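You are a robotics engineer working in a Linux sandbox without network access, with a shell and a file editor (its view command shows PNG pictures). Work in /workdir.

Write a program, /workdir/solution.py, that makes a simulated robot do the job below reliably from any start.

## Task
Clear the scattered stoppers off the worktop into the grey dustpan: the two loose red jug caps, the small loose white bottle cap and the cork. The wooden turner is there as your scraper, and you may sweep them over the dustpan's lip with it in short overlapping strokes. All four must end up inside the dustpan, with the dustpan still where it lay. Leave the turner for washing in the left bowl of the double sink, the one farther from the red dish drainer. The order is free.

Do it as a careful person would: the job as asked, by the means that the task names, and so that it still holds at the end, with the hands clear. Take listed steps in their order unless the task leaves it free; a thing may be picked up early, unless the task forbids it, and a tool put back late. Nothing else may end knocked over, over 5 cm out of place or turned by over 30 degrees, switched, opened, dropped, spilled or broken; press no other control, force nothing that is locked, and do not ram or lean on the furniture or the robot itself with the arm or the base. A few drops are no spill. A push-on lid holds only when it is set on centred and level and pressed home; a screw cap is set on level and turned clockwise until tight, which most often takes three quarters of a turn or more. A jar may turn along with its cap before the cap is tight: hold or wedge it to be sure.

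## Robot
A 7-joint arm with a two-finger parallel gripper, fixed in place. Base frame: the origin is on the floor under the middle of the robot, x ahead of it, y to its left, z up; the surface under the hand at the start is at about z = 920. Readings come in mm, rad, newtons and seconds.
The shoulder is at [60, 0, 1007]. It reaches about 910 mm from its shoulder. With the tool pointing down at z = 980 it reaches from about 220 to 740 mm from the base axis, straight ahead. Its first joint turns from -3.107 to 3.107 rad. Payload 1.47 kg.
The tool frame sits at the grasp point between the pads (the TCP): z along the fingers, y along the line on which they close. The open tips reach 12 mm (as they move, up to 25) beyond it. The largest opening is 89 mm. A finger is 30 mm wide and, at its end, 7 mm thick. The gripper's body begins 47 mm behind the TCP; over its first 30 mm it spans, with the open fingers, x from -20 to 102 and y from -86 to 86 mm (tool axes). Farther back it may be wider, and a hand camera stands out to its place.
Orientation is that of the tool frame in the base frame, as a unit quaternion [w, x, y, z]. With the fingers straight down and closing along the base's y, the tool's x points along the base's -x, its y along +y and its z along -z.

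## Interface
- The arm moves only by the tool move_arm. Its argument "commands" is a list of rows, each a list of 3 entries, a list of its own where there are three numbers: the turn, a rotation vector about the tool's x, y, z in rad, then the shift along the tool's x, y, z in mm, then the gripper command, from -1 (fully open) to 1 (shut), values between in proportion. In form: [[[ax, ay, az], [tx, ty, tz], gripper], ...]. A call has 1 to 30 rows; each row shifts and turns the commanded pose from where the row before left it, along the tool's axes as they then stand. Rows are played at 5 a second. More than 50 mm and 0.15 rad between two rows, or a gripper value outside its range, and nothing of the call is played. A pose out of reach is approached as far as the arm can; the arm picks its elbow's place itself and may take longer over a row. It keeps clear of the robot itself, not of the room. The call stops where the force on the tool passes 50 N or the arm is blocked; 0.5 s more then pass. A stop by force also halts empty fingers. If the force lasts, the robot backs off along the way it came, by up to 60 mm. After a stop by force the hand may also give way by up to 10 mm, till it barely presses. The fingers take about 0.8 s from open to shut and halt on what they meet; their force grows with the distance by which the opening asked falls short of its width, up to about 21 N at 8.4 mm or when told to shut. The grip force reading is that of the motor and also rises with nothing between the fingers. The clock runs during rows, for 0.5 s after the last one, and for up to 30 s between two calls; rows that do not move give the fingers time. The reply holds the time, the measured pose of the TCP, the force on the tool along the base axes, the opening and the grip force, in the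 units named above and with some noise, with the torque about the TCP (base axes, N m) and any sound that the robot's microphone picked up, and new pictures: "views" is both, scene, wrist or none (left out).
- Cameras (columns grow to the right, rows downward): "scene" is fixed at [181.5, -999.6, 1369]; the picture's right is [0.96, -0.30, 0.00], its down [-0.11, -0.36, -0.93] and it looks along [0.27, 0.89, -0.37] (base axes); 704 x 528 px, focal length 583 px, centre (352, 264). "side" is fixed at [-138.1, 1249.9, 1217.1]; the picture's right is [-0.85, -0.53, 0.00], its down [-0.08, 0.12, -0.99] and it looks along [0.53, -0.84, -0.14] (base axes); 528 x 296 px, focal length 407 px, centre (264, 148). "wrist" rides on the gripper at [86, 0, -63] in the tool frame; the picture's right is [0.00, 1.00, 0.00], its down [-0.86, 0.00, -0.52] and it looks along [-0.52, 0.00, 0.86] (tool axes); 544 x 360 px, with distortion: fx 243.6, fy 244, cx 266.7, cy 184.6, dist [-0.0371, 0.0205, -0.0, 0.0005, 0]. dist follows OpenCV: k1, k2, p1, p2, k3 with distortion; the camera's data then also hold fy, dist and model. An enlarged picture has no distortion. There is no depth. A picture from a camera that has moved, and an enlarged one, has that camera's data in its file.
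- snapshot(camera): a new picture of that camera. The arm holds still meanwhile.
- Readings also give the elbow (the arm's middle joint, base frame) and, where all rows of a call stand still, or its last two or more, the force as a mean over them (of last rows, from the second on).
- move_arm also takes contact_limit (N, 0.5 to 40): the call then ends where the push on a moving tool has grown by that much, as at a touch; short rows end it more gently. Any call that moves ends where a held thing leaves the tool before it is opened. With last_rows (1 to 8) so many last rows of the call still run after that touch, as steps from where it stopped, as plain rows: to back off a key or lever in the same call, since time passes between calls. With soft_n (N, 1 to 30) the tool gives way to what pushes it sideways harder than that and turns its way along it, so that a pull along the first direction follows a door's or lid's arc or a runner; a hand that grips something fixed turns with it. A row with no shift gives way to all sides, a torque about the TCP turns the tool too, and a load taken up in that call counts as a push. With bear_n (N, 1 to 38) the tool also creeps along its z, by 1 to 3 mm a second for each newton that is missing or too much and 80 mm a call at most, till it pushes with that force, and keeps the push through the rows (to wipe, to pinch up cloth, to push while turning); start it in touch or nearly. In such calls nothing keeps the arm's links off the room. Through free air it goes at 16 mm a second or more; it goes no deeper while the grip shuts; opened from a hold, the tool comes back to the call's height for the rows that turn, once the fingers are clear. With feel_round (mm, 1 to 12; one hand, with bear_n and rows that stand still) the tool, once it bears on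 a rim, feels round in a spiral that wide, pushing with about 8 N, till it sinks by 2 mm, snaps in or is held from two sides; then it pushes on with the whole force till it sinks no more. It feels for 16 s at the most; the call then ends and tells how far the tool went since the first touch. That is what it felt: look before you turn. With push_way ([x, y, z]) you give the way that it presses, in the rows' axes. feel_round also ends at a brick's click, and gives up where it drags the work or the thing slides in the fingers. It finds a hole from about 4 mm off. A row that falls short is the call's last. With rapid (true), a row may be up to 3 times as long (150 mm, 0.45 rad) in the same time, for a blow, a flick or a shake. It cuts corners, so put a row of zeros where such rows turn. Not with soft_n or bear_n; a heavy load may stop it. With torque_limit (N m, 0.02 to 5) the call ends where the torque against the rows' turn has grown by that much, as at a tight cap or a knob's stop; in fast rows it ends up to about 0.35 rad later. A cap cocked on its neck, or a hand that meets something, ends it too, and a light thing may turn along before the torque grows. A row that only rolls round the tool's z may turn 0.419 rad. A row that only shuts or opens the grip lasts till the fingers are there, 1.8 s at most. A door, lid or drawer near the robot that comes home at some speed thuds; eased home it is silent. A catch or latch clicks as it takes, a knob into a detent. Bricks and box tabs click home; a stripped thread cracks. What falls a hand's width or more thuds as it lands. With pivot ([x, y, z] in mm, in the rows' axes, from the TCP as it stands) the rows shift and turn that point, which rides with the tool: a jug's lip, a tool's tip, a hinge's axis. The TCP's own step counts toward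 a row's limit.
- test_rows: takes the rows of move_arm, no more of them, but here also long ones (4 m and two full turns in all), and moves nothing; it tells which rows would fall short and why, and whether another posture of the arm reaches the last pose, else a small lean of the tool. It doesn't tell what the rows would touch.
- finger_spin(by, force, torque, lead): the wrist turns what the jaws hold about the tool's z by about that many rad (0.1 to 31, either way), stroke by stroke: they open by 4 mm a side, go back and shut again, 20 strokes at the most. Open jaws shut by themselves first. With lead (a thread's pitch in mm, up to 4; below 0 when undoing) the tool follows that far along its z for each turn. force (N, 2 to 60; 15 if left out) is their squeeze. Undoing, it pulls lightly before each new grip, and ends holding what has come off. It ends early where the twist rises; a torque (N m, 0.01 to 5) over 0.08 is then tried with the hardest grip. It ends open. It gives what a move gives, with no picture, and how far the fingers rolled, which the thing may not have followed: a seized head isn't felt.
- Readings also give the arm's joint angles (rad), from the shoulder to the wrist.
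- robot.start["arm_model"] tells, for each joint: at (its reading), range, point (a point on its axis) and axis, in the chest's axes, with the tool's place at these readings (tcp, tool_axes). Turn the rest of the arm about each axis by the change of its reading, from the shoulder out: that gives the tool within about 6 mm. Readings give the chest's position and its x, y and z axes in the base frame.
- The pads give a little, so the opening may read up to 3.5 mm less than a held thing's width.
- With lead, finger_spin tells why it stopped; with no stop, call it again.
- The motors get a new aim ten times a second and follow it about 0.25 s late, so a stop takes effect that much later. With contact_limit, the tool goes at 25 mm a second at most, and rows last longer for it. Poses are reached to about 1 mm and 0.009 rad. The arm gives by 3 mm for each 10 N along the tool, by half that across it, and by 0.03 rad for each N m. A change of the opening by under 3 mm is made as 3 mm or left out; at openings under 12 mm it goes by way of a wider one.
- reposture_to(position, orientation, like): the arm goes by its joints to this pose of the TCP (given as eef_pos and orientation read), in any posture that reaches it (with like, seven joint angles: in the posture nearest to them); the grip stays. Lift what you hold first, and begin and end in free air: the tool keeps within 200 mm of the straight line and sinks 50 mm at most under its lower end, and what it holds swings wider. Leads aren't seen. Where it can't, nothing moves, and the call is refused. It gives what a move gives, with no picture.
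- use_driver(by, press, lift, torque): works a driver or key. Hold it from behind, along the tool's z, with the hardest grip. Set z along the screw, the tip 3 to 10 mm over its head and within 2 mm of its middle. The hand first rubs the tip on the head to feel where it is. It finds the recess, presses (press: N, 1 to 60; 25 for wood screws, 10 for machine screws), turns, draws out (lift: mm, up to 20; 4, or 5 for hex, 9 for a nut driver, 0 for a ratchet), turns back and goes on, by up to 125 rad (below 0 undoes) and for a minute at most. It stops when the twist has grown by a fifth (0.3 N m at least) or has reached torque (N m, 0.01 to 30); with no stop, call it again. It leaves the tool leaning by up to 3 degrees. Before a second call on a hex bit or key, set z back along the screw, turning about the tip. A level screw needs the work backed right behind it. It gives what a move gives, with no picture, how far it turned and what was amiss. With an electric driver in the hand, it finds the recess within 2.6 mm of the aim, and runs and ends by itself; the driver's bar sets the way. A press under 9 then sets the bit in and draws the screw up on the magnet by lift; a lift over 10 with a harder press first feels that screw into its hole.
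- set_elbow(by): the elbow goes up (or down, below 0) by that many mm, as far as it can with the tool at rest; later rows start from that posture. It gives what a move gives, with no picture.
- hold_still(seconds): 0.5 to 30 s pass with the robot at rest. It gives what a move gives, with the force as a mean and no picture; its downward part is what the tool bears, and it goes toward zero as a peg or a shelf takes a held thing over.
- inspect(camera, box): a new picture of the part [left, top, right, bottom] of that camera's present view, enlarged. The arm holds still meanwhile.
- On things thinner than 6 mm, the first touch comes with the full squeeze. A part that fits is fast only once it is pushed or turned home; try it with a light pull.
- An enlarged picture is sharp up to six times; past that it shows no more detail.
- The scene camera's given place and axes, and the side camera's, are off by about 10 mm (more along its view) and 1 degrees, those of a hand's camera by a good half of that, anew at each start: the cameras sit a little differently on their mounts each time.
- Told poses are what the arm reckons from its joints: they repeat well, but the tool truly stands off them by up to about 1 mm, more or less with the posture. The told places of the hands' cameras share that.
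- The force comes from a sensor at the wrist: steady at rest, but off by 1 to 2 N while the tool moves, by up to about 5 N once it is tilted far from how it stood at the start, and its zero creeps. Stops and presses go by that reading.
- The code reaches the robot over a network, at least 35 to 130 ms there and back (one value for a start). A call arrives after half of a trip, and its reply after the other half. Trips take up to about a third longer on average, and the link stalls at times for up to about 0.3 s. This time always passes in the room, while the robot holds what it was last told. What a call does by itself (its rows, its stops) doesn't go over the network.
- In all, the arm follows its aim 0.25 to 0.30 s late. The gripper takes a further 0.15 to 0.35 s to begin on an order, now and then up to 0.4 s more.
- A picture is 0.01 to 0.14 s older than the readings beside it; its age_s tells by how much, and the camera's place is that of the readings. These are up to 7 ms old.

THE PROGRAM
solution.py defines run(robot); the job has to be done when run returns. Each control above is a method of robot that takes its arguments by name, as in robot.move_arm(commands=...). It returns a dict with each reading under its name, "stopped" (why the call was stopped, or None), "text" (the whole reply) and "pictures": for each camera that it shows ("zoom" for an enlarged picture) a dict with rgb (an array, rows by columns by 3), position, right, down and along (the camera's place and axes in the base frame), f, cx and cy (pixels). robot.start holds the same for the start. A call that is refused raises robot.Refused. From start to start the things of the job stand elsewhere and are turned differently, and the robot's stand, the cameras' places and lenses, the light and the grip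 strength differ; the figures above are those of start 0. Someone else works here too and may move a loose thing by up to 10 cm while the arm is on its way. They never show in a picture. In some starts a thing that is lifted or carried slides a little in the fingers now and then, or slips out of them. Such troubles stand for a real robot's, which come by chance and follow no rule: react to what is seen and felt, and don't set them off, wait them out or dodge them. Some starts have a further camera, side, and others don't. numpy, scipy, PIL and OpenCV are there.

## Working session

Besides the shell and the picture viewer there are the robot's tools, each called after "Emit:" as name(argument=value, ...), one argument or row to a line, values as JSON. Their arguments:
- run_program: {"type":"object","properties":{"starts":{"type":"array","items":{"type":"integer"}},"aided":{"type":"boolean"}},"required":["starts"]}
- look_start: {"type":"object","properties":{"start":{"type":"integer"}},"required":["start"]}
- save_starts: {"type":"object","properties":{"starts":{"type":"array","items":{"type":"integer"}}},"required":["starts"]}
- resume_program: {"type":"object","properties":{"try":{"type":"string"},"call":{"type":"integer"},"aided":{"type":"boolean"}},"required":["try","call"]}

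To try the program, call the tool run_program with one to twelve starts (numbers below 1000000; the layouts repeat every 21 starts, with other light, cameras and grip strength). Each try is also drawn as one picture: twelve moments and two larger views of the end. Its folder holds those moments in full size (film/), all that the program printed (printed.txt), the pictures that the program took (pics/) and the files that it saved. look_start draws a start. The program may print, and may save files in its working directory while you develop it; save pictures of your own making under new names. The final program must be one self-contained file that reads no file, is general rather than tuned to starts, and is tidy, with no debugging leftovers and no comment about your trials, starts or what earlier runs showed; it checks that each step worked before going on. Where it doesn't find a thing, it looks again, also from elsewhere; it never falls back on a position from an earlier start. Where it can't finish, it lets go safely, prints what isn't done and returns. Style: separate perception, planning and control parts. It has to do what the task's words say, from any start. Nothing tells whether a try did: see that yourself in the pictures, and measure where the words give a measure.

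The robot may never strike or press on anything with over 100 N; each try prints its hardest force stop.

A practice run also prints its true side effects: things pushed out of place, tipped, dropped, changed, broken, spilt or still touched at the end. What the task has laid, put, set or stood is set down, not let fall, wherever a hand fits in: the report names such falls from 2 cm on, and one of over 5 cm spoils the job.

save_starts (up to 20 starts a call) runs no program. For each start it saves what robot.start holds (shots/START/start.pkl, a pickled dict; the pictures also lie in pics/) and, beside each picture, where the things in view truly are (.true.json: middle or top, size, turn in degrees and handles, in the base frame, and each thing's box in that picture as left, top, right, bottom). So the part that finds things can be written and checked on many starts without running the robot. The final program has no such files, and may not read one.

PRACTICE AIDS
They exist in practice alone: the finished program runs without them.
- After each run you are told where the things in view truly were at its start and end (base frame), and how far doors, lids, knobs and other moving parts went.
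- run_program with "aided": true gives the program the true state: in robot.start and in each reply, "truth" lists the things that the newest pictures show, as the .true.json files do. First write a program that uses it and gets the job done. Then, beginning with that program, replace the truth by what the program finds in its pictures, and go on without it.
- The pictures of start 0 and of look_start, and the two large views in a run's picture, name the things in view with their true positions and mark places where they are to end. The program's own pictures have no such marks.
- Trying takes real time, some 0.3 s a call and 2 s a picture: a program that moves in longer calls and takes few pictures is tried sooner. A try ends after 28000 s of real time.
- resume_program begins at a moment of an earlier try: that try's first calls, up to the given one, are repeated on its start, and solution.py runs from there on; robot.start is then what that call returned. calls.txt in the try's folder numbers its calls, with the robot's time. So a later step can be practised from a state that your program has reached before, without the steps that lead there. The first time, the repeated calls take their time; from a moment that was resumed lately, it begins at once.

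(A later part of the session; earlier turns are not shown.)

```bash
cd /workdir && cat src/d_control.py
```

```text
# ----------------------------------------------------------------------------
# Control
# ----------------------------------------------------------------------------

BUMP = 8.0              # N; ends a move on which nothing should be met
TOUCH = 4.0             # N; ends the last stretch of a descent
TRIES = 3               # at one thing, before the next has its turn
MAX_SURVEYS = 6
MAX_STEPS = 60


class Hand:
    """Moves the robot and keeps its latest readings."""

    def __init__(self, robot):
        self.robot, self.reading, self.arm = robot, robot.start, Arm(robot.start)
        self.mount, self.grip = np.zeros(6), -1.0
        self.load = None    # the held thing's surface in tool axes

    @property
    def pose(self):
        return pose_of(*tool_frame(self.reading))

    @property
    def joints(self):
        return np.array(self.reading["joint angles"], float)

    @property
    def opening(self):
        return self.reading["gripper_width"]

    def look(self):
        picture = self.robot.snapshot(camera="wrist")["pictures"]["wrist"]
        return View(picture, self.reading, self.mount, self.load)

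    def play(self, rows, **options):
        self.reading = self.robot.move_arm(commands=rows, **options)
        return self.reading["stopped"]

    def open_to(self, opening):
        self.grip = float(np.clip(1 - 2 * opening / WIDE_OPEN, -1, 1))
        self.play([[[0.0] * 3, [0.0] * 3, self.grip]])

    def slide(self, *goals, step=25.0, **options):
        """Go in straight lines through the goals; tells why, if that is stopped."""
        (at, axes), rows = tool_frame(self.reading), []
        for goal in goals:
            turn = Rotation.from_matrix(axes.T @ goal.axes).as_rotvec()
            count = 1 + int(max(np.linalg.norm(goal.at - at) / step, np.linalg.norm(turn) / 0.1))
            for _ in range(count):
                shift = axes.T @ (goal.at - at)
                rows.append([(turn / count).tolist(), (shift / count).tolist(), self.grip])
                axes = axes @ Rotation.from_rotvec(turn / count).as_matrix()
            at = goal.at
        for first in range(0, len(rows), 30):
            if self.play(rows[first:first + 30], **options):
                break
        return self.reading["stopped"]

    def swing(self, joints):
        """Go straight in joint space; tells why, if that is stopped or refused."""
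        count = 1 + int(np.abs(joints - self.joints).max() / 1.2)
        for between in np.linspace(self.joints, joints, count + 1)[1:]:
            at, axes = self.arm.forward(between)[:2]
            x, y, z, w = Rotation.from_matrix(axes).as_quat().tolist()
            try:
                self.reading = self.robot.reposture_to(
                    position=at.tolist(), orientation=[w, x, y, z], like=between.tolist())
            except self.robot.Refused as refusal:
                return str(refusal)
            if self.reading["stopped"]:
                break
        return self.reading["stopped"]

    def lower(self, approach):
        """Go down the approach till something is touched; gives how far over its end that was."""
        if not (self.slide(*approach.free_part(self.pose), step=28.0)
                or self.slide(approach.end.raised(LAST_STRETCH), contact_limit=BUMP)):
            self.slide(approach.end.raised(-8.0), step=2.0, contact_limit=TOUCH)
        return self.pose.at[2] - approach.end.at[2]

    def rise(self, approach, goal):
        """Come straight up out of the approach, and go on to the goal."""
        here = self.pose
        return self.slide(here.raised(max(approach.above.at[2] - here.at[2], 0)), goal)

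    def holds(self, thing):
        return 0.5 * thing.shape.width < self.opening < thing.shape.width + 18


class Job:
    """The steps of the job, each checked before the next is begun."""

    def __init__(self, robot):
        self.hand, self.scene = Hand(robot), Scene()
        self.arm = self.hand.arm
        self.surveys = 0
        self.stuck = 0      # steps that failed since the last one that worked
        self.setbacks = 0   # likewise, but with those that were met within a step

    def planner(self, thing=None, ignored=()):
        """After setbacks it makes its choices with some whim, so as not to repeat them."""
        return Planner(self.arm, self.scene, thing, 3.0 * np.clip(self.setbacks - 1, 0, 4), ignored)

    def plan(self, step, thing, *details):
        """Plan a step with the thing; where there is no other room, the hand may brush stoppers."""
        for ignored in ((), STOPPERS):
            if plan := step(self.planner(thing, ignored), thing, *details):
                return plan
        raise Setback(f"there is no room for the hand with the {thing.shape.name}")

    def travel(self, goal):
        hand = self.hand
        here = hand.pose
        if np.linalg.norm(here.at - goal.at) < 12 and np.abs(here.axes - goal.axes).max() < 0.05:
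            return
        for joints in self.planner().route(hand.joints, goal, hand.opening, hand.load):
            if np.abs(joints - hand.joints).max() > 0.02 and (stop := hand.swing(joints)):
                raise Setback(f"the arm did not get through: {stop}")

    def survey(self):
        """Look over the whole worktop, each time from other places."""
        poses, views = survey_poses(self.arm, self.surveys, self.hand.pose), []
        self.surveys += 1
        for pose in poses:
            try:
                self.travel(pose)
            except Setback:
                continue
            views.append(self.hand.look())
        if len(views) < 3:
            raise Setback("the worktop could not be looked over")
        if self.scene.bowl is None:
            self.hand.mount = calibrate(views)
        self.scene.survey(views)

    def locate(self, thing):
        """The thing as it is now seen, from here or else from higher up."""
        seen = self.scene.review(self.hand.look(), thing)
        if seen is None and (pose := self.planner().overlook(thing)):
            self.travel(pose)
            seen = self.scene.review(self.hand.look(), thing)
        if seen is None:
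            raise Setback(f"the {thing.shape.name} is not where it was expected")
        return seen

    def recheck(self, thing):
        """Look whether the thing is where it was thought to be; gives it as now seen."""
        seen = self.locate(thing)
        if differs(seen, thing, 20, 0.2):
            raise Setback(f"the {thing.shape.name} has moved")
        return seen

    def line_up(self, approach):
        self.travel(approach.hover)
        return approach

    def take(self, thing):
        """Shut the fingers on the thing, with their tips just over what it lies on."""
        hand, name = self.hand, thing.shape.name
        first = self.planner(thing).take(thing)
        if pose := first.hover if first else self.planner().overlook(thing):
            self.travel(pose)
        thing = self.recheck(thing)
        take = self.line_up(self.plan(Planner.take, thing))
        opening, lean = thing.shape.width + TAKE_SPARE, take.hold.lean
        hand.open_to(opening)
        swing_down = tip_depth(thing.shape.width, lean) + TIP_GAP - tip_depth(opening, lean)
        height = hand.lower(take) + swing_down
        if height < 5:
            hand.slide(take.end.raised(max(height, -2.0)))
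            if self.pinch(thing):
                return take
            hand.open_to(opening)
        hand.rise(take, take.hover)
        raise Setback(f"the fingers did not get round the {name}")

    def pinch(self, thing):
        """Shut the fingers; tells whether they have the thing as planned."""
        if thing.shape is TURNER and has_slid(thing, self.hand.look()):
            return False    # its handle would feel the same at the wrong place
        self.hand.open_to(0)
        return self.hand.holds(thing)

    def shift(self, take):
        """Slide the turner across the bowl's corner; lying flat, it gives too slight a hold."""
        hand, turner = self.hand, take.thing
        shift = self.plan(Planner.shift, turner, take.hold)
        self.scene.forget(turner)
        stop = hand.slide(*shift.poses, contact_limit=BUMP)
        if stop and hand.holds(turner):
            hand.slide(hand.pose.raised(take.end.at[2] - hand.pose.at[2]), contact_limit=TOUCH)
        self.scene.note(TURNER, [take.hold.under(hand.pose, TURNER)])
        hand.open_to(TURNER.width + RELEASE_SPARE)
        hand.slide(hand.pose.raised(CARRY_HEIGHT))
        if stop:
            raise Setback(f"the turner did not get to the bowl's corner: {stop}")

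    def lift(self, take):
        self.scene.forget(take.thing)
        self.hand.load = take.hold.load(take.thing)
        if take.thing.shape.is_round:
            self.hand.rise(take, self.planner().approach(take.thing, take.hold, CARRY_HEIGHT).hover)

    def check_hold(self, take):
        """If the thing has left the fingers, look under the hand for it."""
        hand, shape = self.hand, take.thing.shape
        hand.open_to(0)
        if not hand.holds(take.thing):
            hand.load = None
            hand.open_to(WIDE_OPEN)
            with suppress(Setback):
                self.locate(take.hold.under(hand.pose, shape))
            raise Setback(f"the {shape.name} slipped out of the fingers")

    def put(self, put):
        """Set the held thing down, and let go once it is felt to stand."""
        hand, thing = self.hand, put.thing
        height = hand.lower(put)
        if not hand.holds(thing) or height > 25:
            hand.rise(put, put.hover)
            raise Setback(f"the {thing.shape.name} did not get down to its place")
        hand.open_to(max(hand.opening, thing.shape.width) + RELEASE_SPARE)
        hand.load = None
        self.scene.note(thing.shape, [thing])
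        hand.rise(put, put.hover)
        hand.open_to(WIDE_OPEN)
        return thing

    def deliver(self, take):
        """Bring the held thing to where it belongs."""
        thing = take.thing
        if thing.shape.is_round:
            self.line_up(self.plan(Planner.put, thing, take.hold))
            self.recheck(self.scene.pan)
        put = self.plan(Planner.put, thing, take.hold)
        return self.put(self.line_up(put) if thing.shape.is_round else put)

    def carry(self, take):
        """Lift the thing, deliver it and look at it there; failing that, put it back."""
        thing = take.thing
        self.lift(take)
        for _ in range(TRIES):
            self.check_hold(take)
            try:
                placed = self.deliver(take)
            except Setback as setback:
                self.count(setback)
                continue
            if not self.scene.is_cleared(self.locate(placed)):
                raise Setback(f"the {thing.shape.name} did not stay where it was put")
            return
        self.check_hold(take)
        self.travel(take.hover)
        self.put(take)
        raise Setback(f"the {thing.shape.name} was put back")

    def let_go(self):
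        """Set down whatever is held right where the hand is."""
        hand = self.hand
        if hand.load is not None:
            start = hand.pose
            hand.slide(start.raised(BOWL_FLOOR - start.at[2]), step=3.0, contact_limit=TOUCH)
            hand.open_to(hand.opening + RELEASE_SPARE)
            hand.load = None
            hand.slide(start)

    def count(self, setback):
        print(f"Setback: {setback}.")
        self.setbacks += 1

    def confirm(self):
        """Have a last close look into the pan; tells whether all is done."""
        pose = self.planner().overlook(self.scene.pan)
        if pose is None:
            raise Setback("there is no room to look into the dustpan")
        self.travel(pose)
        self.locate(self.scene.pan)
        return not self.scene.undone()

    def work(self):
        """Move one thing after another; where none can be moved or one is missing, look again."""
        hand, scene = self.hand, self.scene
        for _ in range(MAX_STEPS):
            waiting = scene.waiting()
            try:
                if hand.grip > -1:
                    hand.open_to(WIDE_OPEN)
                if self.stuck < TRIES * len(waiting):
                    take = self.take(waiting[self.stuck // TRIES])
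                    (self.shift if scene.needs_shift(take.thing) else self.carry)(take)
                    self.stuck = self.setbacks = 0
                elif self.stuck < TRIES and not scene.undone():
                    if self.confirm():
                        return
                elif self.surveys < MAX_SURVEYS:
                    self.stuck = 0
                    self.survey()
                else:
                    return
            except Setback as setback:
                self.count(setback)
                self.stuck += 1
                self.let_go()

    def finish(self):
        """Free the hand, bring it clear of everything and tell what is left undone."""
        self.let_go()
        try:
            self.travel(self.arm.high_pose(np.clip(self.arm.bearing(self.hand.pose.at), -1.2, 1.4)))
        except Setback as setback:
            self.count(setback)
        faults = self.scene.faults()
        for fault in faults:
            print(f"Not done: {fault}.")
        if not faults:
            print("Done: the stoppers are in the dustpan and the turner is in the left sink bowl.")


def run(robot):
    job = Job(robot)
    try:
        job.work()
    finally:
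        job.finish()
```

Emit:
run_program(
  starts=[105,106,107,108,109,110,111],
)

```text
start 105: the program ran to its end; ended at 231 s after 140 calls; force stops 0; side effects: none; picture: runs/027_start105/film.png
truly, at the start (base frame, mm): lid middle [440.0, 200.0, 927.0], turned -90.0 degrees; dustpan middle [450.0, 680.0, 952.0], turned -76.0 degrees; lid middle [550.0, 130.0, 927.0], turned -90.0 degrees; lid middle [420.0, 90.0, 928.0], turned -90.0 degrees; bottle cork middle [650.0, 100.0, 935.0], turned -175.0 degrees; wooden turner middle [486.0, -73.0, 923.0], turned 69.0 degrees; left sink bowl top [642.0, -379.0, 705.0], turned -90.0 degrees
truly, at the end (base frame, mm): lid middle [429.0, 609.0, 931.0], turned -60.0 degrees; dustpan middle [450.0, 680.0, 952.0], turned -76.0 degrees; lid middle [503.0, 627.0, 931.0], turned -49.0 degrees; lid middle [397.0, 661.0, 931.0], turned 27.0 degrees; bottle cork middle [488.0, 685.0, 938.0], turned -109.0 degrees; wooden turner middle [625.0, -358.0, 708.0], turned 135.0 degrees; left sink bowl top [642.0, -379.0, 705.0], turned -90.0 degrees
truly, parts that move: cutlery cupboard right drawer slides from 0 (shut) to 420 (open) mm: 0 at the start, 0 to 0 on the way, 0 at the end; cutlery cupboard left drawer slides from 0 (shut) to 420 (open) mm: 0 at the start, 0 to 0 on the way, 0 at the end; spray bottle trigger turns from 0 (shut) to 20 (open) degrees: -0 at the start, -0 to -0 on the way, -0 at the end; tap spout turns from 0 (shut) to 80 (open) degrees: 0 at the start, 0 to 0 on the way, 0 at the end; tap lever turns from 0 (shut) to 28 (open) degrees: 0 at the start, 0 to 0 on the way, 0 at the end
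Done: the stoppers are in the dustpan and the turner is in the left sink bowl.

start 106: the program ran to its end; ended at 227 s after 142 calls; force stops 0; side effects: none; picture: runs/027_start106/film.png
truly, at the start (base frame, mm): lid middle [134.0, 488.0, 927.0], turned -45.0 degrees; dustpan middle [15.0, 728.0, 952.0], turned 30.0 degrees; lid middle [261.0, 516.0, 927.0], turned -45.0 degrees; lid middle [198.0, 396.0, 928.0], turned -45.0 degrees; bottle cork middle [66.0, 466.0, 935.0], turned -44.0 degrees; wooden turner middle [498.0, 448.0, 923.0], turned 114.0 degrees; left sink bowl top [687.0, 222.0, 705.0], turned -45.0 degrees
truly, at the end (base frame, mm): lid middle [82.0, 770.0, 931.0], turned -9.0 degrees; dustpan middle [15.0, 728.0, 952.0], turned 30.0 degrees; lid middle [100.0, 713.0, 931.0], turned -27.0 degrees; lid middle [46.0, 683.0, 931.0], turned -85.0 degrees; bottle cork middle [53.0, 817.0, 939.0], turned -22.0 degrees; wooden turner middle [687.0, 226.0, 708.0], turned -180.0 degrees; left sink bowl top [687.0, 222.0, 705.0], turned -45.0 degrees
truly, parts that move: cutlery cupboard right drawer slides from 0 (shut) to 420 (open) mm: 0 at the start, 0 to 0 on the way, 0 at the end; cutlery cupboard left drawer slides from 0 (shut) to 420 (open) mm: 0 at the start, 0 to 0 on the way, 0 at the end; spray bottle trigger turns from 0 (shut) to 20 (open) degrees: -0 at the start, -0 to -0 on the way, -0 at the end; tap spout turns from 0 (shut) to 80 (open) degrees: 0 at the start, 0 to 0 on the way, 0 at the end; tap lever turns from 0 (shut) to 28 (open) degrees: 0 at the start, 0 to 0 on the way, 0 at the end; sink cupboard left door turns from 0 (shut) to 105 (open) degrees: 0 at the start, 0 to 0 on the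 way, 0 at the end
Done: the stoppers are in the dustpan and the turner is in the left sink bowl.

start 107: the program ran to its end; ended at 227 s after 145 calls; force stops 0; side effects: none; picture: runs/027_start107/film.png
truly, at the start (base frame, mm): lid middle [440.0, 200.0, 927.0], turned -90.0 degrees; dustpan middle [517.0, 556.0, 952.0], turned 152.0 degrees; lid middle [550.0, 130.0, 927.0], turned -90.0 degrees; lid middle [420.0, 90.0, 928.0], turned -90.0 degrees; bottle cork middle [549.0, 62.0, 935.0], turned -163.0 degrees; wooden turner middle [529.0, -64.0, 923.0], turned -116.0 degrees
truly, at the end (base frame, mm): lid middle [432.0, 538.0, 931.0], turned -63.0 degrees; dustpan middle [517.0, 556.0, 952.0], turned 152.0 degrees; lid middle [467.0, 582.0, 931.0], turned -78.0 degrees; lid middle [483.0, 510.0, 931.0], turned -134.0 degrees; bottle cork middle [486.0, 640.0, 939.0], turned -116.0 degrees; wooden turner middle [602.0, -377.0, 708.0], turned -45.0 degrees
truly, parts that move: cutlery cupboard right drawer slides from 0 (shut) to 420 (open) mm: 0 at the start, 0 to 0 on the way, 0 at the end; cutlery cupboard left drawer slides from 0 (shut) to 420 (open) mm: 0 at the start, 0 to 0 on the way, 0 at the end; tap spout turns from 0 (shut) to 80 (open) degrees: 0 at the start, 0 to 0 on the way, 0 at the end
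Done: the stoppers are in the dustpan and the turner is in the left sink bowl.

start 108: the program ran to its end; ended at 222 s after 140 calls; force stops 0; side effects: none; picture: runs/027_start108/film.png
truly, at the start (base frame, mm): lid middle [523.0, -99.0, 927.0], turned -135.0 degrees; dustpan middle [775.0, 156.0, 952.0], turned -147.0 degrees; lid middle [552.0, -226.0, 927.0], turned -135.0 degrees; lid middle [431.0, -163.0, 928.0], turned -135.0 degrees; bottle cork middle [497.0, -185.0, 935.0], turned 139.0 degrees; wooden turner middle [538.0, -399.0, 923.0], turned -38.0 degrees; left sink bowl top [257.0, -651.0, 705.0], turned -135.0 degrees
truly, at the end (base frame, mm): lid middle [700.0, 153.0, 931.0], turned -130.0 degrees; dustpan middle [775.0, 156.0, 952.0], turned -147.0 degrees; lid middle [721.0, 98.0, 931.0], turned -162.0 degrees; lid middle [729.0, 196.0, 932.0], turned -76.0 degrees; bottle cork middle [772.0, 110.0, 939.0], turned 171.0 degrees; wooden turner middle [256.0, -621.0, 708.0], turned -90.0 degrees; left sink bowl top [257.0, -651.0, 705.0], turned -135.0 degrees
truly, parts that move: cutlery cupboard right drawer slides from 0 (shut) to 420 (open) mm: 0 at the start, 0 to 0 on the way, 0 at the end; spray bottle trigger turns from 0 (shut) to 20 (open) degrees: -0 at the start, -0 to -0 on the way, -0 at the end; tap spout turns from 0 (shut) to 80 (open) degrees: 0 at the start, 0 to 0 on the way, 0 at the end; tap lever turns from 0 (shut) to 28 (open) degrees: 0 at the start, 0 to 0 on the way, 0 at the end
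Done: the stoppers are in the dustpan and the turner is in the left sink bowl.

start 109: the program ran to its end; ended at 215 s after 139 calls; force stops 0; side effects: none; picture: runs/027_start109/film.png
truly, at the start (base frame, mm): lid middle [390.0, 200.0, 927.0], turned -90.0 degrees; dustpan middle [476.0, 460.0, 952.0], turned -25.0 degrees; lid middle [500.0, 130.0, 927.0], turned -90.0 degrees; lid middle [370.0, 90.0, 928.0], turned -90.0 degrees; bottle cork middle [491.0, 246.0, 935.0], turned -178.0 degrees; wooden turner middle [531.0, -76.0, 923.0], turned -70.0 degrees; left sink bowl top [592.0, -379.0, 705.0], turned -90.0 degrees
truly, at the end (base frame, mm): lid middle [520.0, 397.0, 931.0], turned -82.0 degrees; dustpan middle [476.0, 460.0, 952.0], turned -25.0 degrees; lid middle [544.0, 448.0, 931.0], turned -61.0 degrees; lid middle [466.0, 400.0, 932.0], turned -100.0 degrees; bottle cork middle [497.0, 492.0, 938.0], turned 122.0 degrees; wooden turner middle [570.0, -382.0, 708.0], turned -45.0 degrees; left sink bowl top [592.0, -379.0, 705.0], turned -90.0 degrees
truly, parts that move: cutlery cupboard right drawer slides from 0 (shut) to 420 (open) mm: 0 at the start, 0 to 0 on the way, 0 at the end; cutlery cupboard left drawer slides from 0 (shut) to 420 (open) mm: 0 at the start, 0 to 0 on the way, 0 at the end; tap spout turns from 0 (shut) to 80 (open) degrees: 0 at the start, 0 to 0 on the way, 0 at the end; tap lever turns from 0 (shut) to 28 (open) degrees: 0 at the start, 0 to 0 on the way, 0 at the end
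Done: the stoppers are in the dustpan and the turner is in the left sink bowl.

start 110: the program ran to its end; ended at 240 s after 154 calls; force stops 0; side effects: none; picture: runs/027_start110/film.png
truly, at the start (base frame, mm): lid middle [170.0, 453.0, 927.0], turned -45.0 degrees; dustpan middle [27.0, 718.0, 952.0], turned 141.0 degrees; lid middle [297.0, 481.0, 927.0], turned -45.0 degrees; lid middle [233.0, 361.0, 928.0], turned -45.0 degrees; bottle cork middle [402.0, 557.0, 935.0], turned 87.0 degrees; wooden turner middle [460.0, 375.0, 923.0], turned -54.0 degrees; left sink bowl top [722.0, 187.0, 705.0], turned -45.0 degrees
truly, at the end (base frame, mm): lid middle [-53.0, 708.0, 931.0], turned -29.0 degrees; dustpan middle [27.0, 718.0, 952.0], turned 141.0 degrees; lid middle [-7.0, 766.0, 931.0], turned -13.0 degrees; lid middle [-8.0, 812.0, 932.0], turned 34.0 degrees; bottle cork middle [-17.0, 678.0, 938.0], turned 165.0 degrees; wooden turner middle [691.0, 184.0, 708.0], turned 0.0 degrees; left sink bowl top [722.0, 187.0, 705.0], turned -45.0 degrees
truly, parts that move: cutlery cupboard right drawer slides from 0 (shut) to 420 (open) mm: 0 at the start, 0 to 0 on the way, 0 at the end; cutlery cupboard left drawer slides from 0 (shut) to 420 (open) mm: 0 at the start, 0 to 0 on the way, 0 at the end; tap spout turns from 0 (shut) to 80 (open) degrees: 0 at the start, 0 to 0 on the way, 0 at the end; sink cupboard left door turns from 0 (shut) to 105 (open) degrees: 0 at the start, 0 to 0 on the way, 0 at the end
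Setback: the red cap slipped out of the fingers.
Done: the stoppers are in the dustpan and the turner is in the left sink bowl.

start 111: the program ran to its end; ended at 227 s after 140 calls; force stops 0; side effects: none; picture: runs/027_start111/film.png
truly, at the start (base frame, mm): lid middle [170.0, 453.0, 927.0], turned -45.0 degrees; dustpan middle [89.0, 770.0, 952.0], turned -44.0 degrees; lid middle [297.0, 481.0, 927.0], turned -45.0 degrees; lid middle [233.0, 361.0, 928.0], turned -45.0 degrees; bottle cork middle [389.0, 656.0, 935.0], turned 124.0 degrees; wooden turner middle [254.0, 218.0, 923.0], turned 41.0 degrees; left sink bowl top [722.0, 187.0, 705.0], turned -45.0 degrees
truly, at the end (base frame, mm): lid middle [93.0, 661.0, 931.0], turned -74.0 degrees; dustpan middle [89.0, 770.0, 952.0], turned -44.0 degrees; lid middle [123.0, 711.0, 931.0], turned -23.0 degrees; lid middle [162.0, 753.0, 932.0], turned -46.0 degrees; bottle cork middle [61.0, 716.0, 939.0], turned -149.0 degrees; wooden turner middle [692.0, 182.0, 708.0], turned 1.0 degrees; left sink bowl top [722.0, 187.0, 705.0], turned -45.0 degrees
truly, parts that move: cutlery cupboard right drawer slides from 0 (shut) to 420 (open) mm: 0 at the start, 0 to 0 on the way, 0 at the end; cutlery cupboard left drawer slides from 0 (shut) to 420 (open) mm: 0 at the start, 0 to 0 on the way, 0 at the end; tap spout turns from 0 (shut) to 80 (open) degrees: 0 at the start, 0 to 0 on the way, 0 at the end; tap lever turns from 0 (shut) to 28 (open) degrees: 0 at the start, 0 to 0 on the way, 0 at the end
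Done: the stoppers are in the dustpan and the turner is in the left sink bowl.
```

View /workdir/runs/027_start110/film.png

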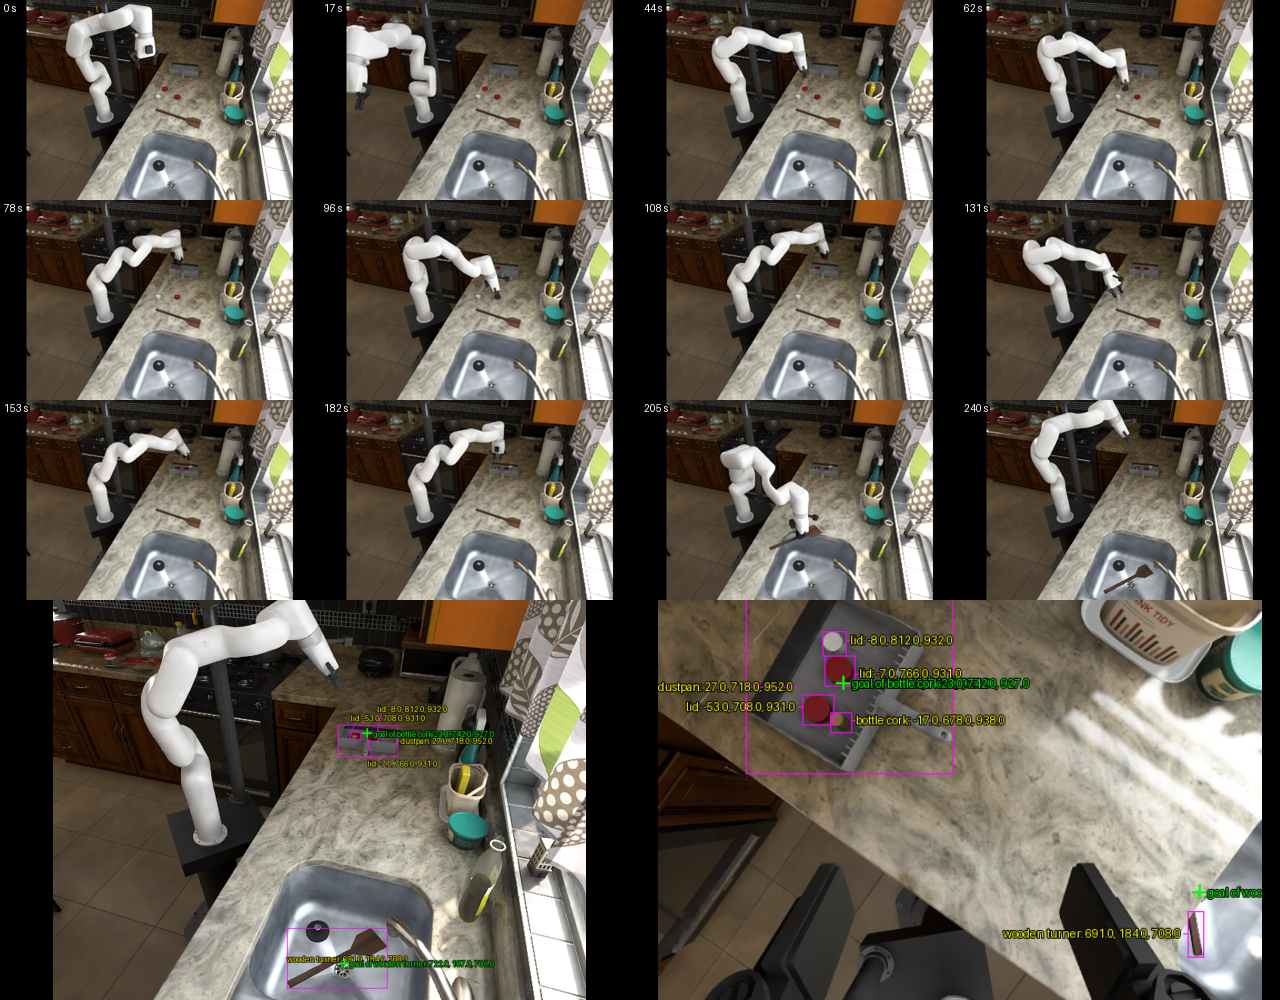

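Emit:
run_program(
  starts=[112,113,114,115,116,117,118],
)

```text
start 112: the program ran to its end; ended at 231 s after 150 calls; force stops 0; side effects: none; picture: runs/028_start112/film.png
truly, at the start (base frame, mm): lid middle [170.0, 453.0, 927.0], turned -45.0 degrees; dustpan middle [12.0, 728.0, 952.0], turned -104.0 degrees; lid middle [297.0, 481.0, 927.0], turned -45.0 degrees; lid middle [233.0, 361.0, 928.0], turned -45.0 degrees; bottle cork middle [105.0, 491.0, 935.0], turned 105.0 degrees; wooden turner middle [541.0, 448.0, 923.0], turned 134.0 degrees; left sink bowl top [722.0, 187.0, 705.0], turned -45.0 degrees
truly, at the end (base frame, mm): lid middle [27.0, 658.0, 931.0], turned -61.0 degrees; dustpan middle [12.0, 728.0, 952.0], turned -104.0 degrees; lid middle [74.0, 644.0, 931.0], turned 8.0 degrees; lid middle [-48.0, 652.0, 932.0], turned 31.0 degrees; bottle cork middle [63.0, 707.0, 935.0], turned -40.0 degrees; wooden turner middle [705.0, 171.0, 708.0], turned 180.0 degrees; left sink bowl top [722.0, 187.0, 705.0], turned -45.0 degrees
truly, parts that move: cutlery cupboard right drawer slides from 0 (shut) to 420 (open) mm: 0 at the start, 0 to 0 on the way, 0 at the end; cutlery cupboard left drawer slides from 0 (shut) to 420 (open) mm: 0 at the start, 0 to 0 on the way, 0 at the end; spray bottle trigger turns from 0 (shut) to 20 (open) degrees: -0 at the start, -0 to -0 on the way, -0 at the end; tap spout turns from 0 (shut) to 80 (open) degrees: 0 at the start, 0 to 0 on the way, 0 at the end; sink cupboard left door turns from 0 (shut) to 105 (open) degrees: 0 at the start, 0 to 0 on the way, 0 at the end; tap lever turns from 0 (shut) to 28 (open) degrees: 0 at the start, 0 to 0 on the way,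 0 at the end
Setback: the arm did not get through: the held thing left the tool; the commanded pose is now the measured one.
Setback: the red cap slipped out of the fingers.
Setback: the arm did not get through: the held thing left the tool; the commanded pose is now the measured one.
Setback: the cork slipped out of the fingers.
Done: the stoppers are in the dustpan and the turner is in the left sink bowl.

start 113: the program ran to its end; ended at 226 s after 140 calls; force stops 0; side effects: none; picture: runs/028_start113/film.png
truly, at the start (base frame, mm): lid middle [440.0, 200.0, 927.0], turned -90.0 degrees; dustpan middle [466.0, 490.0, 952.0], turned -178.0 degrees; lid middle [550.0, 130.0, 927.0], turned -90.0 degrees; lid middle [420.0, 90.0, 928.0], turned -90.0 degrees; bottle cork middle [695.0, 430.0, 935.0], turned 84.0 degrees; wooden turner middle [694.0, -69.0, 923.0], turned 164.0 degrees; left sink bowl top [642.0, -379.0, 705.0], turned -90.0 degrees
truly, at the end (base frame, mm): lid middle [399.0, 527.0, 931.0], turned -61.0 degrees; dustpan middle [466.0, 490.0, 952.0], turned -178.0 degrees; lid middle [401.0, 450.0, 931.0], turned -52.0 degrees; lid middle [446.0, 545.0, 932.0], turned -67.0 degrees; bottle cork middle [449.0, 432.0, 939.0], turned 8.0 degrees; wooden turner middle [622.0, -360.0, 708.0], turned 134.0 degrees; left sink bowl top [642.0, -379.0, 705.0], turned -90.0 degrees
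truly, parts that move: cutlery cupboard right drawer slides from 0 (shut) to 420 (open) mm: 0 at the start, 0 to 0 on the way, 0 at the end; cutlery cupboard left drawer slides from 0 (shut) to 420 (open) mm: 0 at the start, 0 to 0 on the way, 0 at the end; spray bottle trigger turns from 0 (shut) to 20 (open) degrees: -0 at the start, -0 to -0 on the way, -0 at the end; tap spout turns from 0 (shut) to 80 (open) degrees: 0 at the start, 0 to 0 on the way, 0 at the end; sink cupboard left door turns from 0 (shut) to 105 (open) degrees: 0 at the start, 0 to 0 on the way, 0 at the end
Done: the stoppers are in the dustpan and the turner is in the left sink bowl.

start 114: the program ran to its end; ended at 216 s after 143 calls; force stops 0; side effects: none; picture: runs/028_start114/film.png
truly, at the start (base frame, mm): lid middle [390.0, 250.0, 927.0], turned -90.0 degrees; dustpan middle [339.0, 559.0, 952.0], turned 90.0 degrees; lid middle [500.0, 180.0, 927.0], turned -90.0 degrees; lid middle [370.0, 140.0, 928.0], turned -90.0 degrees; bottle cork middle [678.0, 72.0, 935.0], turned -47.0 degrees; wooden turner middle [389.0, 55.0, 923.0], turned -95.0 degrees; left sink bowl top [592.0, -329.0, 705.0], turned -90.0 degrees
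truly, at the end (base frame, mm): lid middle [301.0, 615.0, 931.0], turned -59.0 degrees; dustpan middle [339.0, 559.0, 952.0], turned 90.0 degrees; lid middle [376.0, 578.0, 931.0], turned -11.0 degrees; lid middle [377.0, 637.0, 932.0], turned -51.0 degrees; bottle cork middle [300.0, 567.0, 938.0], turned 4.0 degrees; wooden turner middle [572.0, -329.0, 708.0], turned -45.0 degrees
truly, parts that move: spray bottle trigger turns from 0 (shut) to 20 (open) degrees: -0 at the start, -0 to -0 on the way, -0 at the end; cutlery cupboard right drawer slides from 0 (shut) to 420 (open) mm: 0 at the start, 0 to 0 on the way, 0 at the end; cutlery cupboard left drawer slides from 0 (shut) to 420 (open) mm: 0 at the start, 0 to 0 on the way, 0 at the end; tap spout turns from 0 (shut) to 80 (open) degrees: 0 at the start, 0 to 0 on the way, 0 at the end; tap lever turns from 0 (shut) to 28 (open) degrees: 0 at the start, 0 to 0 on the way, 0 at the end
Done: the stoppers are in the dustpan and the turner is in the left sink bowl.

start 115: the program ran to its end; ended at 222 s after 145 calls; force stops 0; side effects: none; picture: runs/028_start115/film.png
truly, at the start (base frame, mm): lid middle [440.0, 200.0, 927.0], turned -90.0 degrees; dustpan middle [424.0, 518.0, 952.0], turned 91.0 degrees; lid middle [550.0, 130.0, 927.0], turned -90.0 degrees; lid middle [420.0, 90.0, 928.0], turned -90.0 degrees; bottle cork middle [702.0, 395.0, 935.0], turned -7.0 degrees; wooden turner middle [608.0, -105.0, 923.0], turned -129.0 degrees; left sink bowl top [642.0, -379.0, 705.0], turned -90.0 degrees
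truly, at the end (base frame, mm): lid middle [386.0, 573.0, 931.0], turned -58.0 degrees; dustpan middle [424.0, 518.0, 952.0], turned 91.0 degrees; lid middle [463.0, 525.0, 930.0], turned -10.0 degrees; lid middle [463.0, 584.0, 932.0], turned -28.0 degrees; bottle cork middle [500.0, 598.0, 939.0], turned -26.0 degrees; wooden turner middle [604.0, -358.0, 708.0], turned -46.0 degrees
truly, parts that move: cutlery cupboard right drawer slides from 0 (shut) to 420 (open) mm: 0 at the start, 0 to 0 on the way, 0 at the end; cutlery cupboard left drawer slides from 0 (shut) to 420 (open) mm: 0 at the start, 0 to 0 on the way, 0 at the end; spray bottle trigger turns from 0 (shut) to 20 (open) degrees: -0 at the start, -0 to -0 on the way, -0 at the end; tap spout turns from 0 (shut) to 80 (open) degrees: 0 at the start, 0 to 0 on the way, 0 at the end; sink cupboard left door turns from 0 (shut) to 105 (open) degrees: 0 at the start, 0 to 0 on the way, 0 at the end; tap lever turns from 0 (shut) to 28 (open) degrees: 0 at the start, 0 to 0 on the way, 0 at the end
Done: the stoppers are in the dustpan and the turner is in the left sink bowl.

start 116: the program ran to its end; ended at 222 s after 139 calls; force stops 0; side effects: none; picture: runs/028_start116/film.png
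truly, at the start (base frame, mm): lid middle [523.0, -99.0, 927.0], turned -135.0 degrees; dustpan middle [834.0, 126.0, 952.0], turned 53.0 degrees; lid middle [552.0, -226.0, 927.0], turned -135.0 degrees; lid middle [431.0, -163.0, 928.0], turned -135.0 degrees; bottle cork middle [680.0, -351.0, 935.0], turned 50.0 degrees; wooden turner middle [396.0, -429.0, 923.0], turned -152.0 degrees; left sink bowl top [257.0, -651.0, 705.0], turned -135.0 degrees
truly, at the end (base frame, mm): lid middle [830.0, 215.0, 931.0], turned -109.0 degrees; dustpan middle [834.0, 126.0, 952.0], turned 53.0 degrees; lid middle [898.0, 178.0, 931.0], turned -98.0 degrees; lid middle [799.0, 174.0, 932.0], turned -36.0 degrees; bottle cork middle [853.0, 151.0, 939.0], turned 110.0 degrees; wooden turner middle [258.0, -621.0, 708.0], turned -90.0 degrees; left sink bowl top [257.0, -651.0, 705.0], turned -135.0 degrees
truly, parts that move: cutlery cupboard right drawer slides from 0 (shut) to 420 (open) mm: 0 at the start, 0 to 0 on the way, 0 at the end; cutlery cupboard left drawer slides from 0 (shut) to 420 (open) mm: 0 at the start, 0 to 0 on the way, 0 at the end; tap spout turns from 0 (shut) to 80 (open) degrees: 0 at the start, 0 to 0 on the way, 0 at the end; tap lever turns from 0 (shut) to 28 (open) degrees: 0 at the start, 0 to 0 on the way, 0 at the end
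Done: the stoppers are in the dustpan and the turner is in the left sink bowl.

start 117: the program ran to its end; ended at 253 s after 172 calls; force stops 0; side effects: none; picture: runs/028_start117/film.png
truly, at the start (base frame, mm): lid middle [390.0, 250.0, 927.0], turned -90.0 degrees; dustpan middle [451.0, 533.0, 952.0], turned 124.0 degrees; lid middle [500.0, 180.0, 927.0], turned -90.0 degrees; lid middle [370.0, 140.0, 928.0], turned -90.0 degrees; bottle cork middle [681.0, 320.0, 935.0], turned -28.0 degrees; wooden turner middle [391.0, -28.0, 923.0], turned -98.0 degrees; left sink bowl top [592.0, -329.0, 705.0], turned -90.0 degrees; dish liquid bottle middle [683.0, -58.0, 1044.0], turned -173.0 degrees
truly, at the end (base frame, mm): lid middle [382.0, 570.0, 931.0], turned -68.0 degrees; dustpan middle [451.0, 533.0, 952.0], turned 124.0 degrees; lid middle [416.0, 515.0, 930.0], turned 13.0 degrees; lid middle [441.0, 607.0, 932.0], turned -59.0 degrees; bottle cork middle [485.0, 582.0, 939.0], turned -86.0 degrees; wooden turner middle [573.0, -325.0, 708.0], turned -45.0 degrees; left sink bowl top [592.0, -329.0, 705.0], turned -90.0 degrees
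truly, parts that move: spray bottle trigger turns from 0 (shut) to 20 (open) degrees: -0 at the start, -0 to -0 on the way, -0 at the end; cutlery cupboard right drawer slides from 0 (shut) to 420 (open) mm: 0 at the start, 0 to 0 on the way, 0 at the end; cutlery cupboard left drawer slides from 0 (shut) to 420 (open) mm: 0 at the start, 0 to 0 on the way, 0 at the end; tap spout turns from 0 (shut) to 80 (open) degrees: 0 at the start, 0 to 0 on the way, 0 at the end; tap lever turns from 0 (shut) to 28 (open) degrees: 0 at the start, 0 to 0 on the way, 0 at the end
Setback: the white cap slipped out of the fingers.
Setback: the fingers did not get round the cork.
Setback: the cork has moved.
Done: the stoppers are in the dustpan and the turner is in the left sink bowl.

start 118: the program ran to its end; ended at 228 s after 149 calls; force stops 0; side effects: none; picture: runs/028_start118/film.png
truly, at the start (base frame, mm): lid middle [170.0, 453.0, 927.0], turned -45.0 degrees; dustpan middle [-29.0, 705.0, 952.0], turned -46.0 degrees; lid middle [297.0, 481.0, 927.0], turned -45.0 degrees; lid middle [233.0, 361.0, 928.0], turned -45.0 degrees; bottle cork middle [413.0, 546.0, 935.0], turned 37.0 degrees; wooden turner middle [423.0, 275.0, 923.0], turned -50.0 degrees; left sink bowl top [722.0, 187.0, 705.0], turned -45.0 degrees
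truly, at the end (base frame, mm): lid middle [-11.0, 632.0, 931.0], turned -25.0 degrees; dustpan middle [-29.0, 705.0, 952.0], turned -46.0 degrees; lid middle [37.0, 664.0, 931.0], turned -56.0 degrees; lid middle [40.0, 715.0, 932.0], turned -18.0 degrees; bottle cork middle [-57.0, 654.0, 939.0], turned 140.0 degrees; wooden turner middle [693.0, 160.0, 708.0], turned -1.0 degrees; left sink bowl top [722.0, 187.0, 705.0], turned -45.0 degrees
truly, parts that move: cutlery cupboard right drawer slides from 0 (shut) to 420 (open) mm: 0 at the start, 0 to 0 on the way, 0 at the end; spray bottle trigger turns from 0 (shut) to 20 (open) degrees: -0 at the start, -0 to -0 on the way, -0 at the end; tap spout turns from 0 (shut) to 80 (open) degrees: 0 at the start, 0 to 0 on the way, 0 at the end; tap lever turns from 0 (shut) to 28 (open) degrees: 0 at the start, 0 to 0 on the way, 0 at the end
Setback: the fingers did not get round the turner.
Setback: the turner has moved.
Done: the stoppers are in the dustpan and the turner is in the left sink bowl.
```

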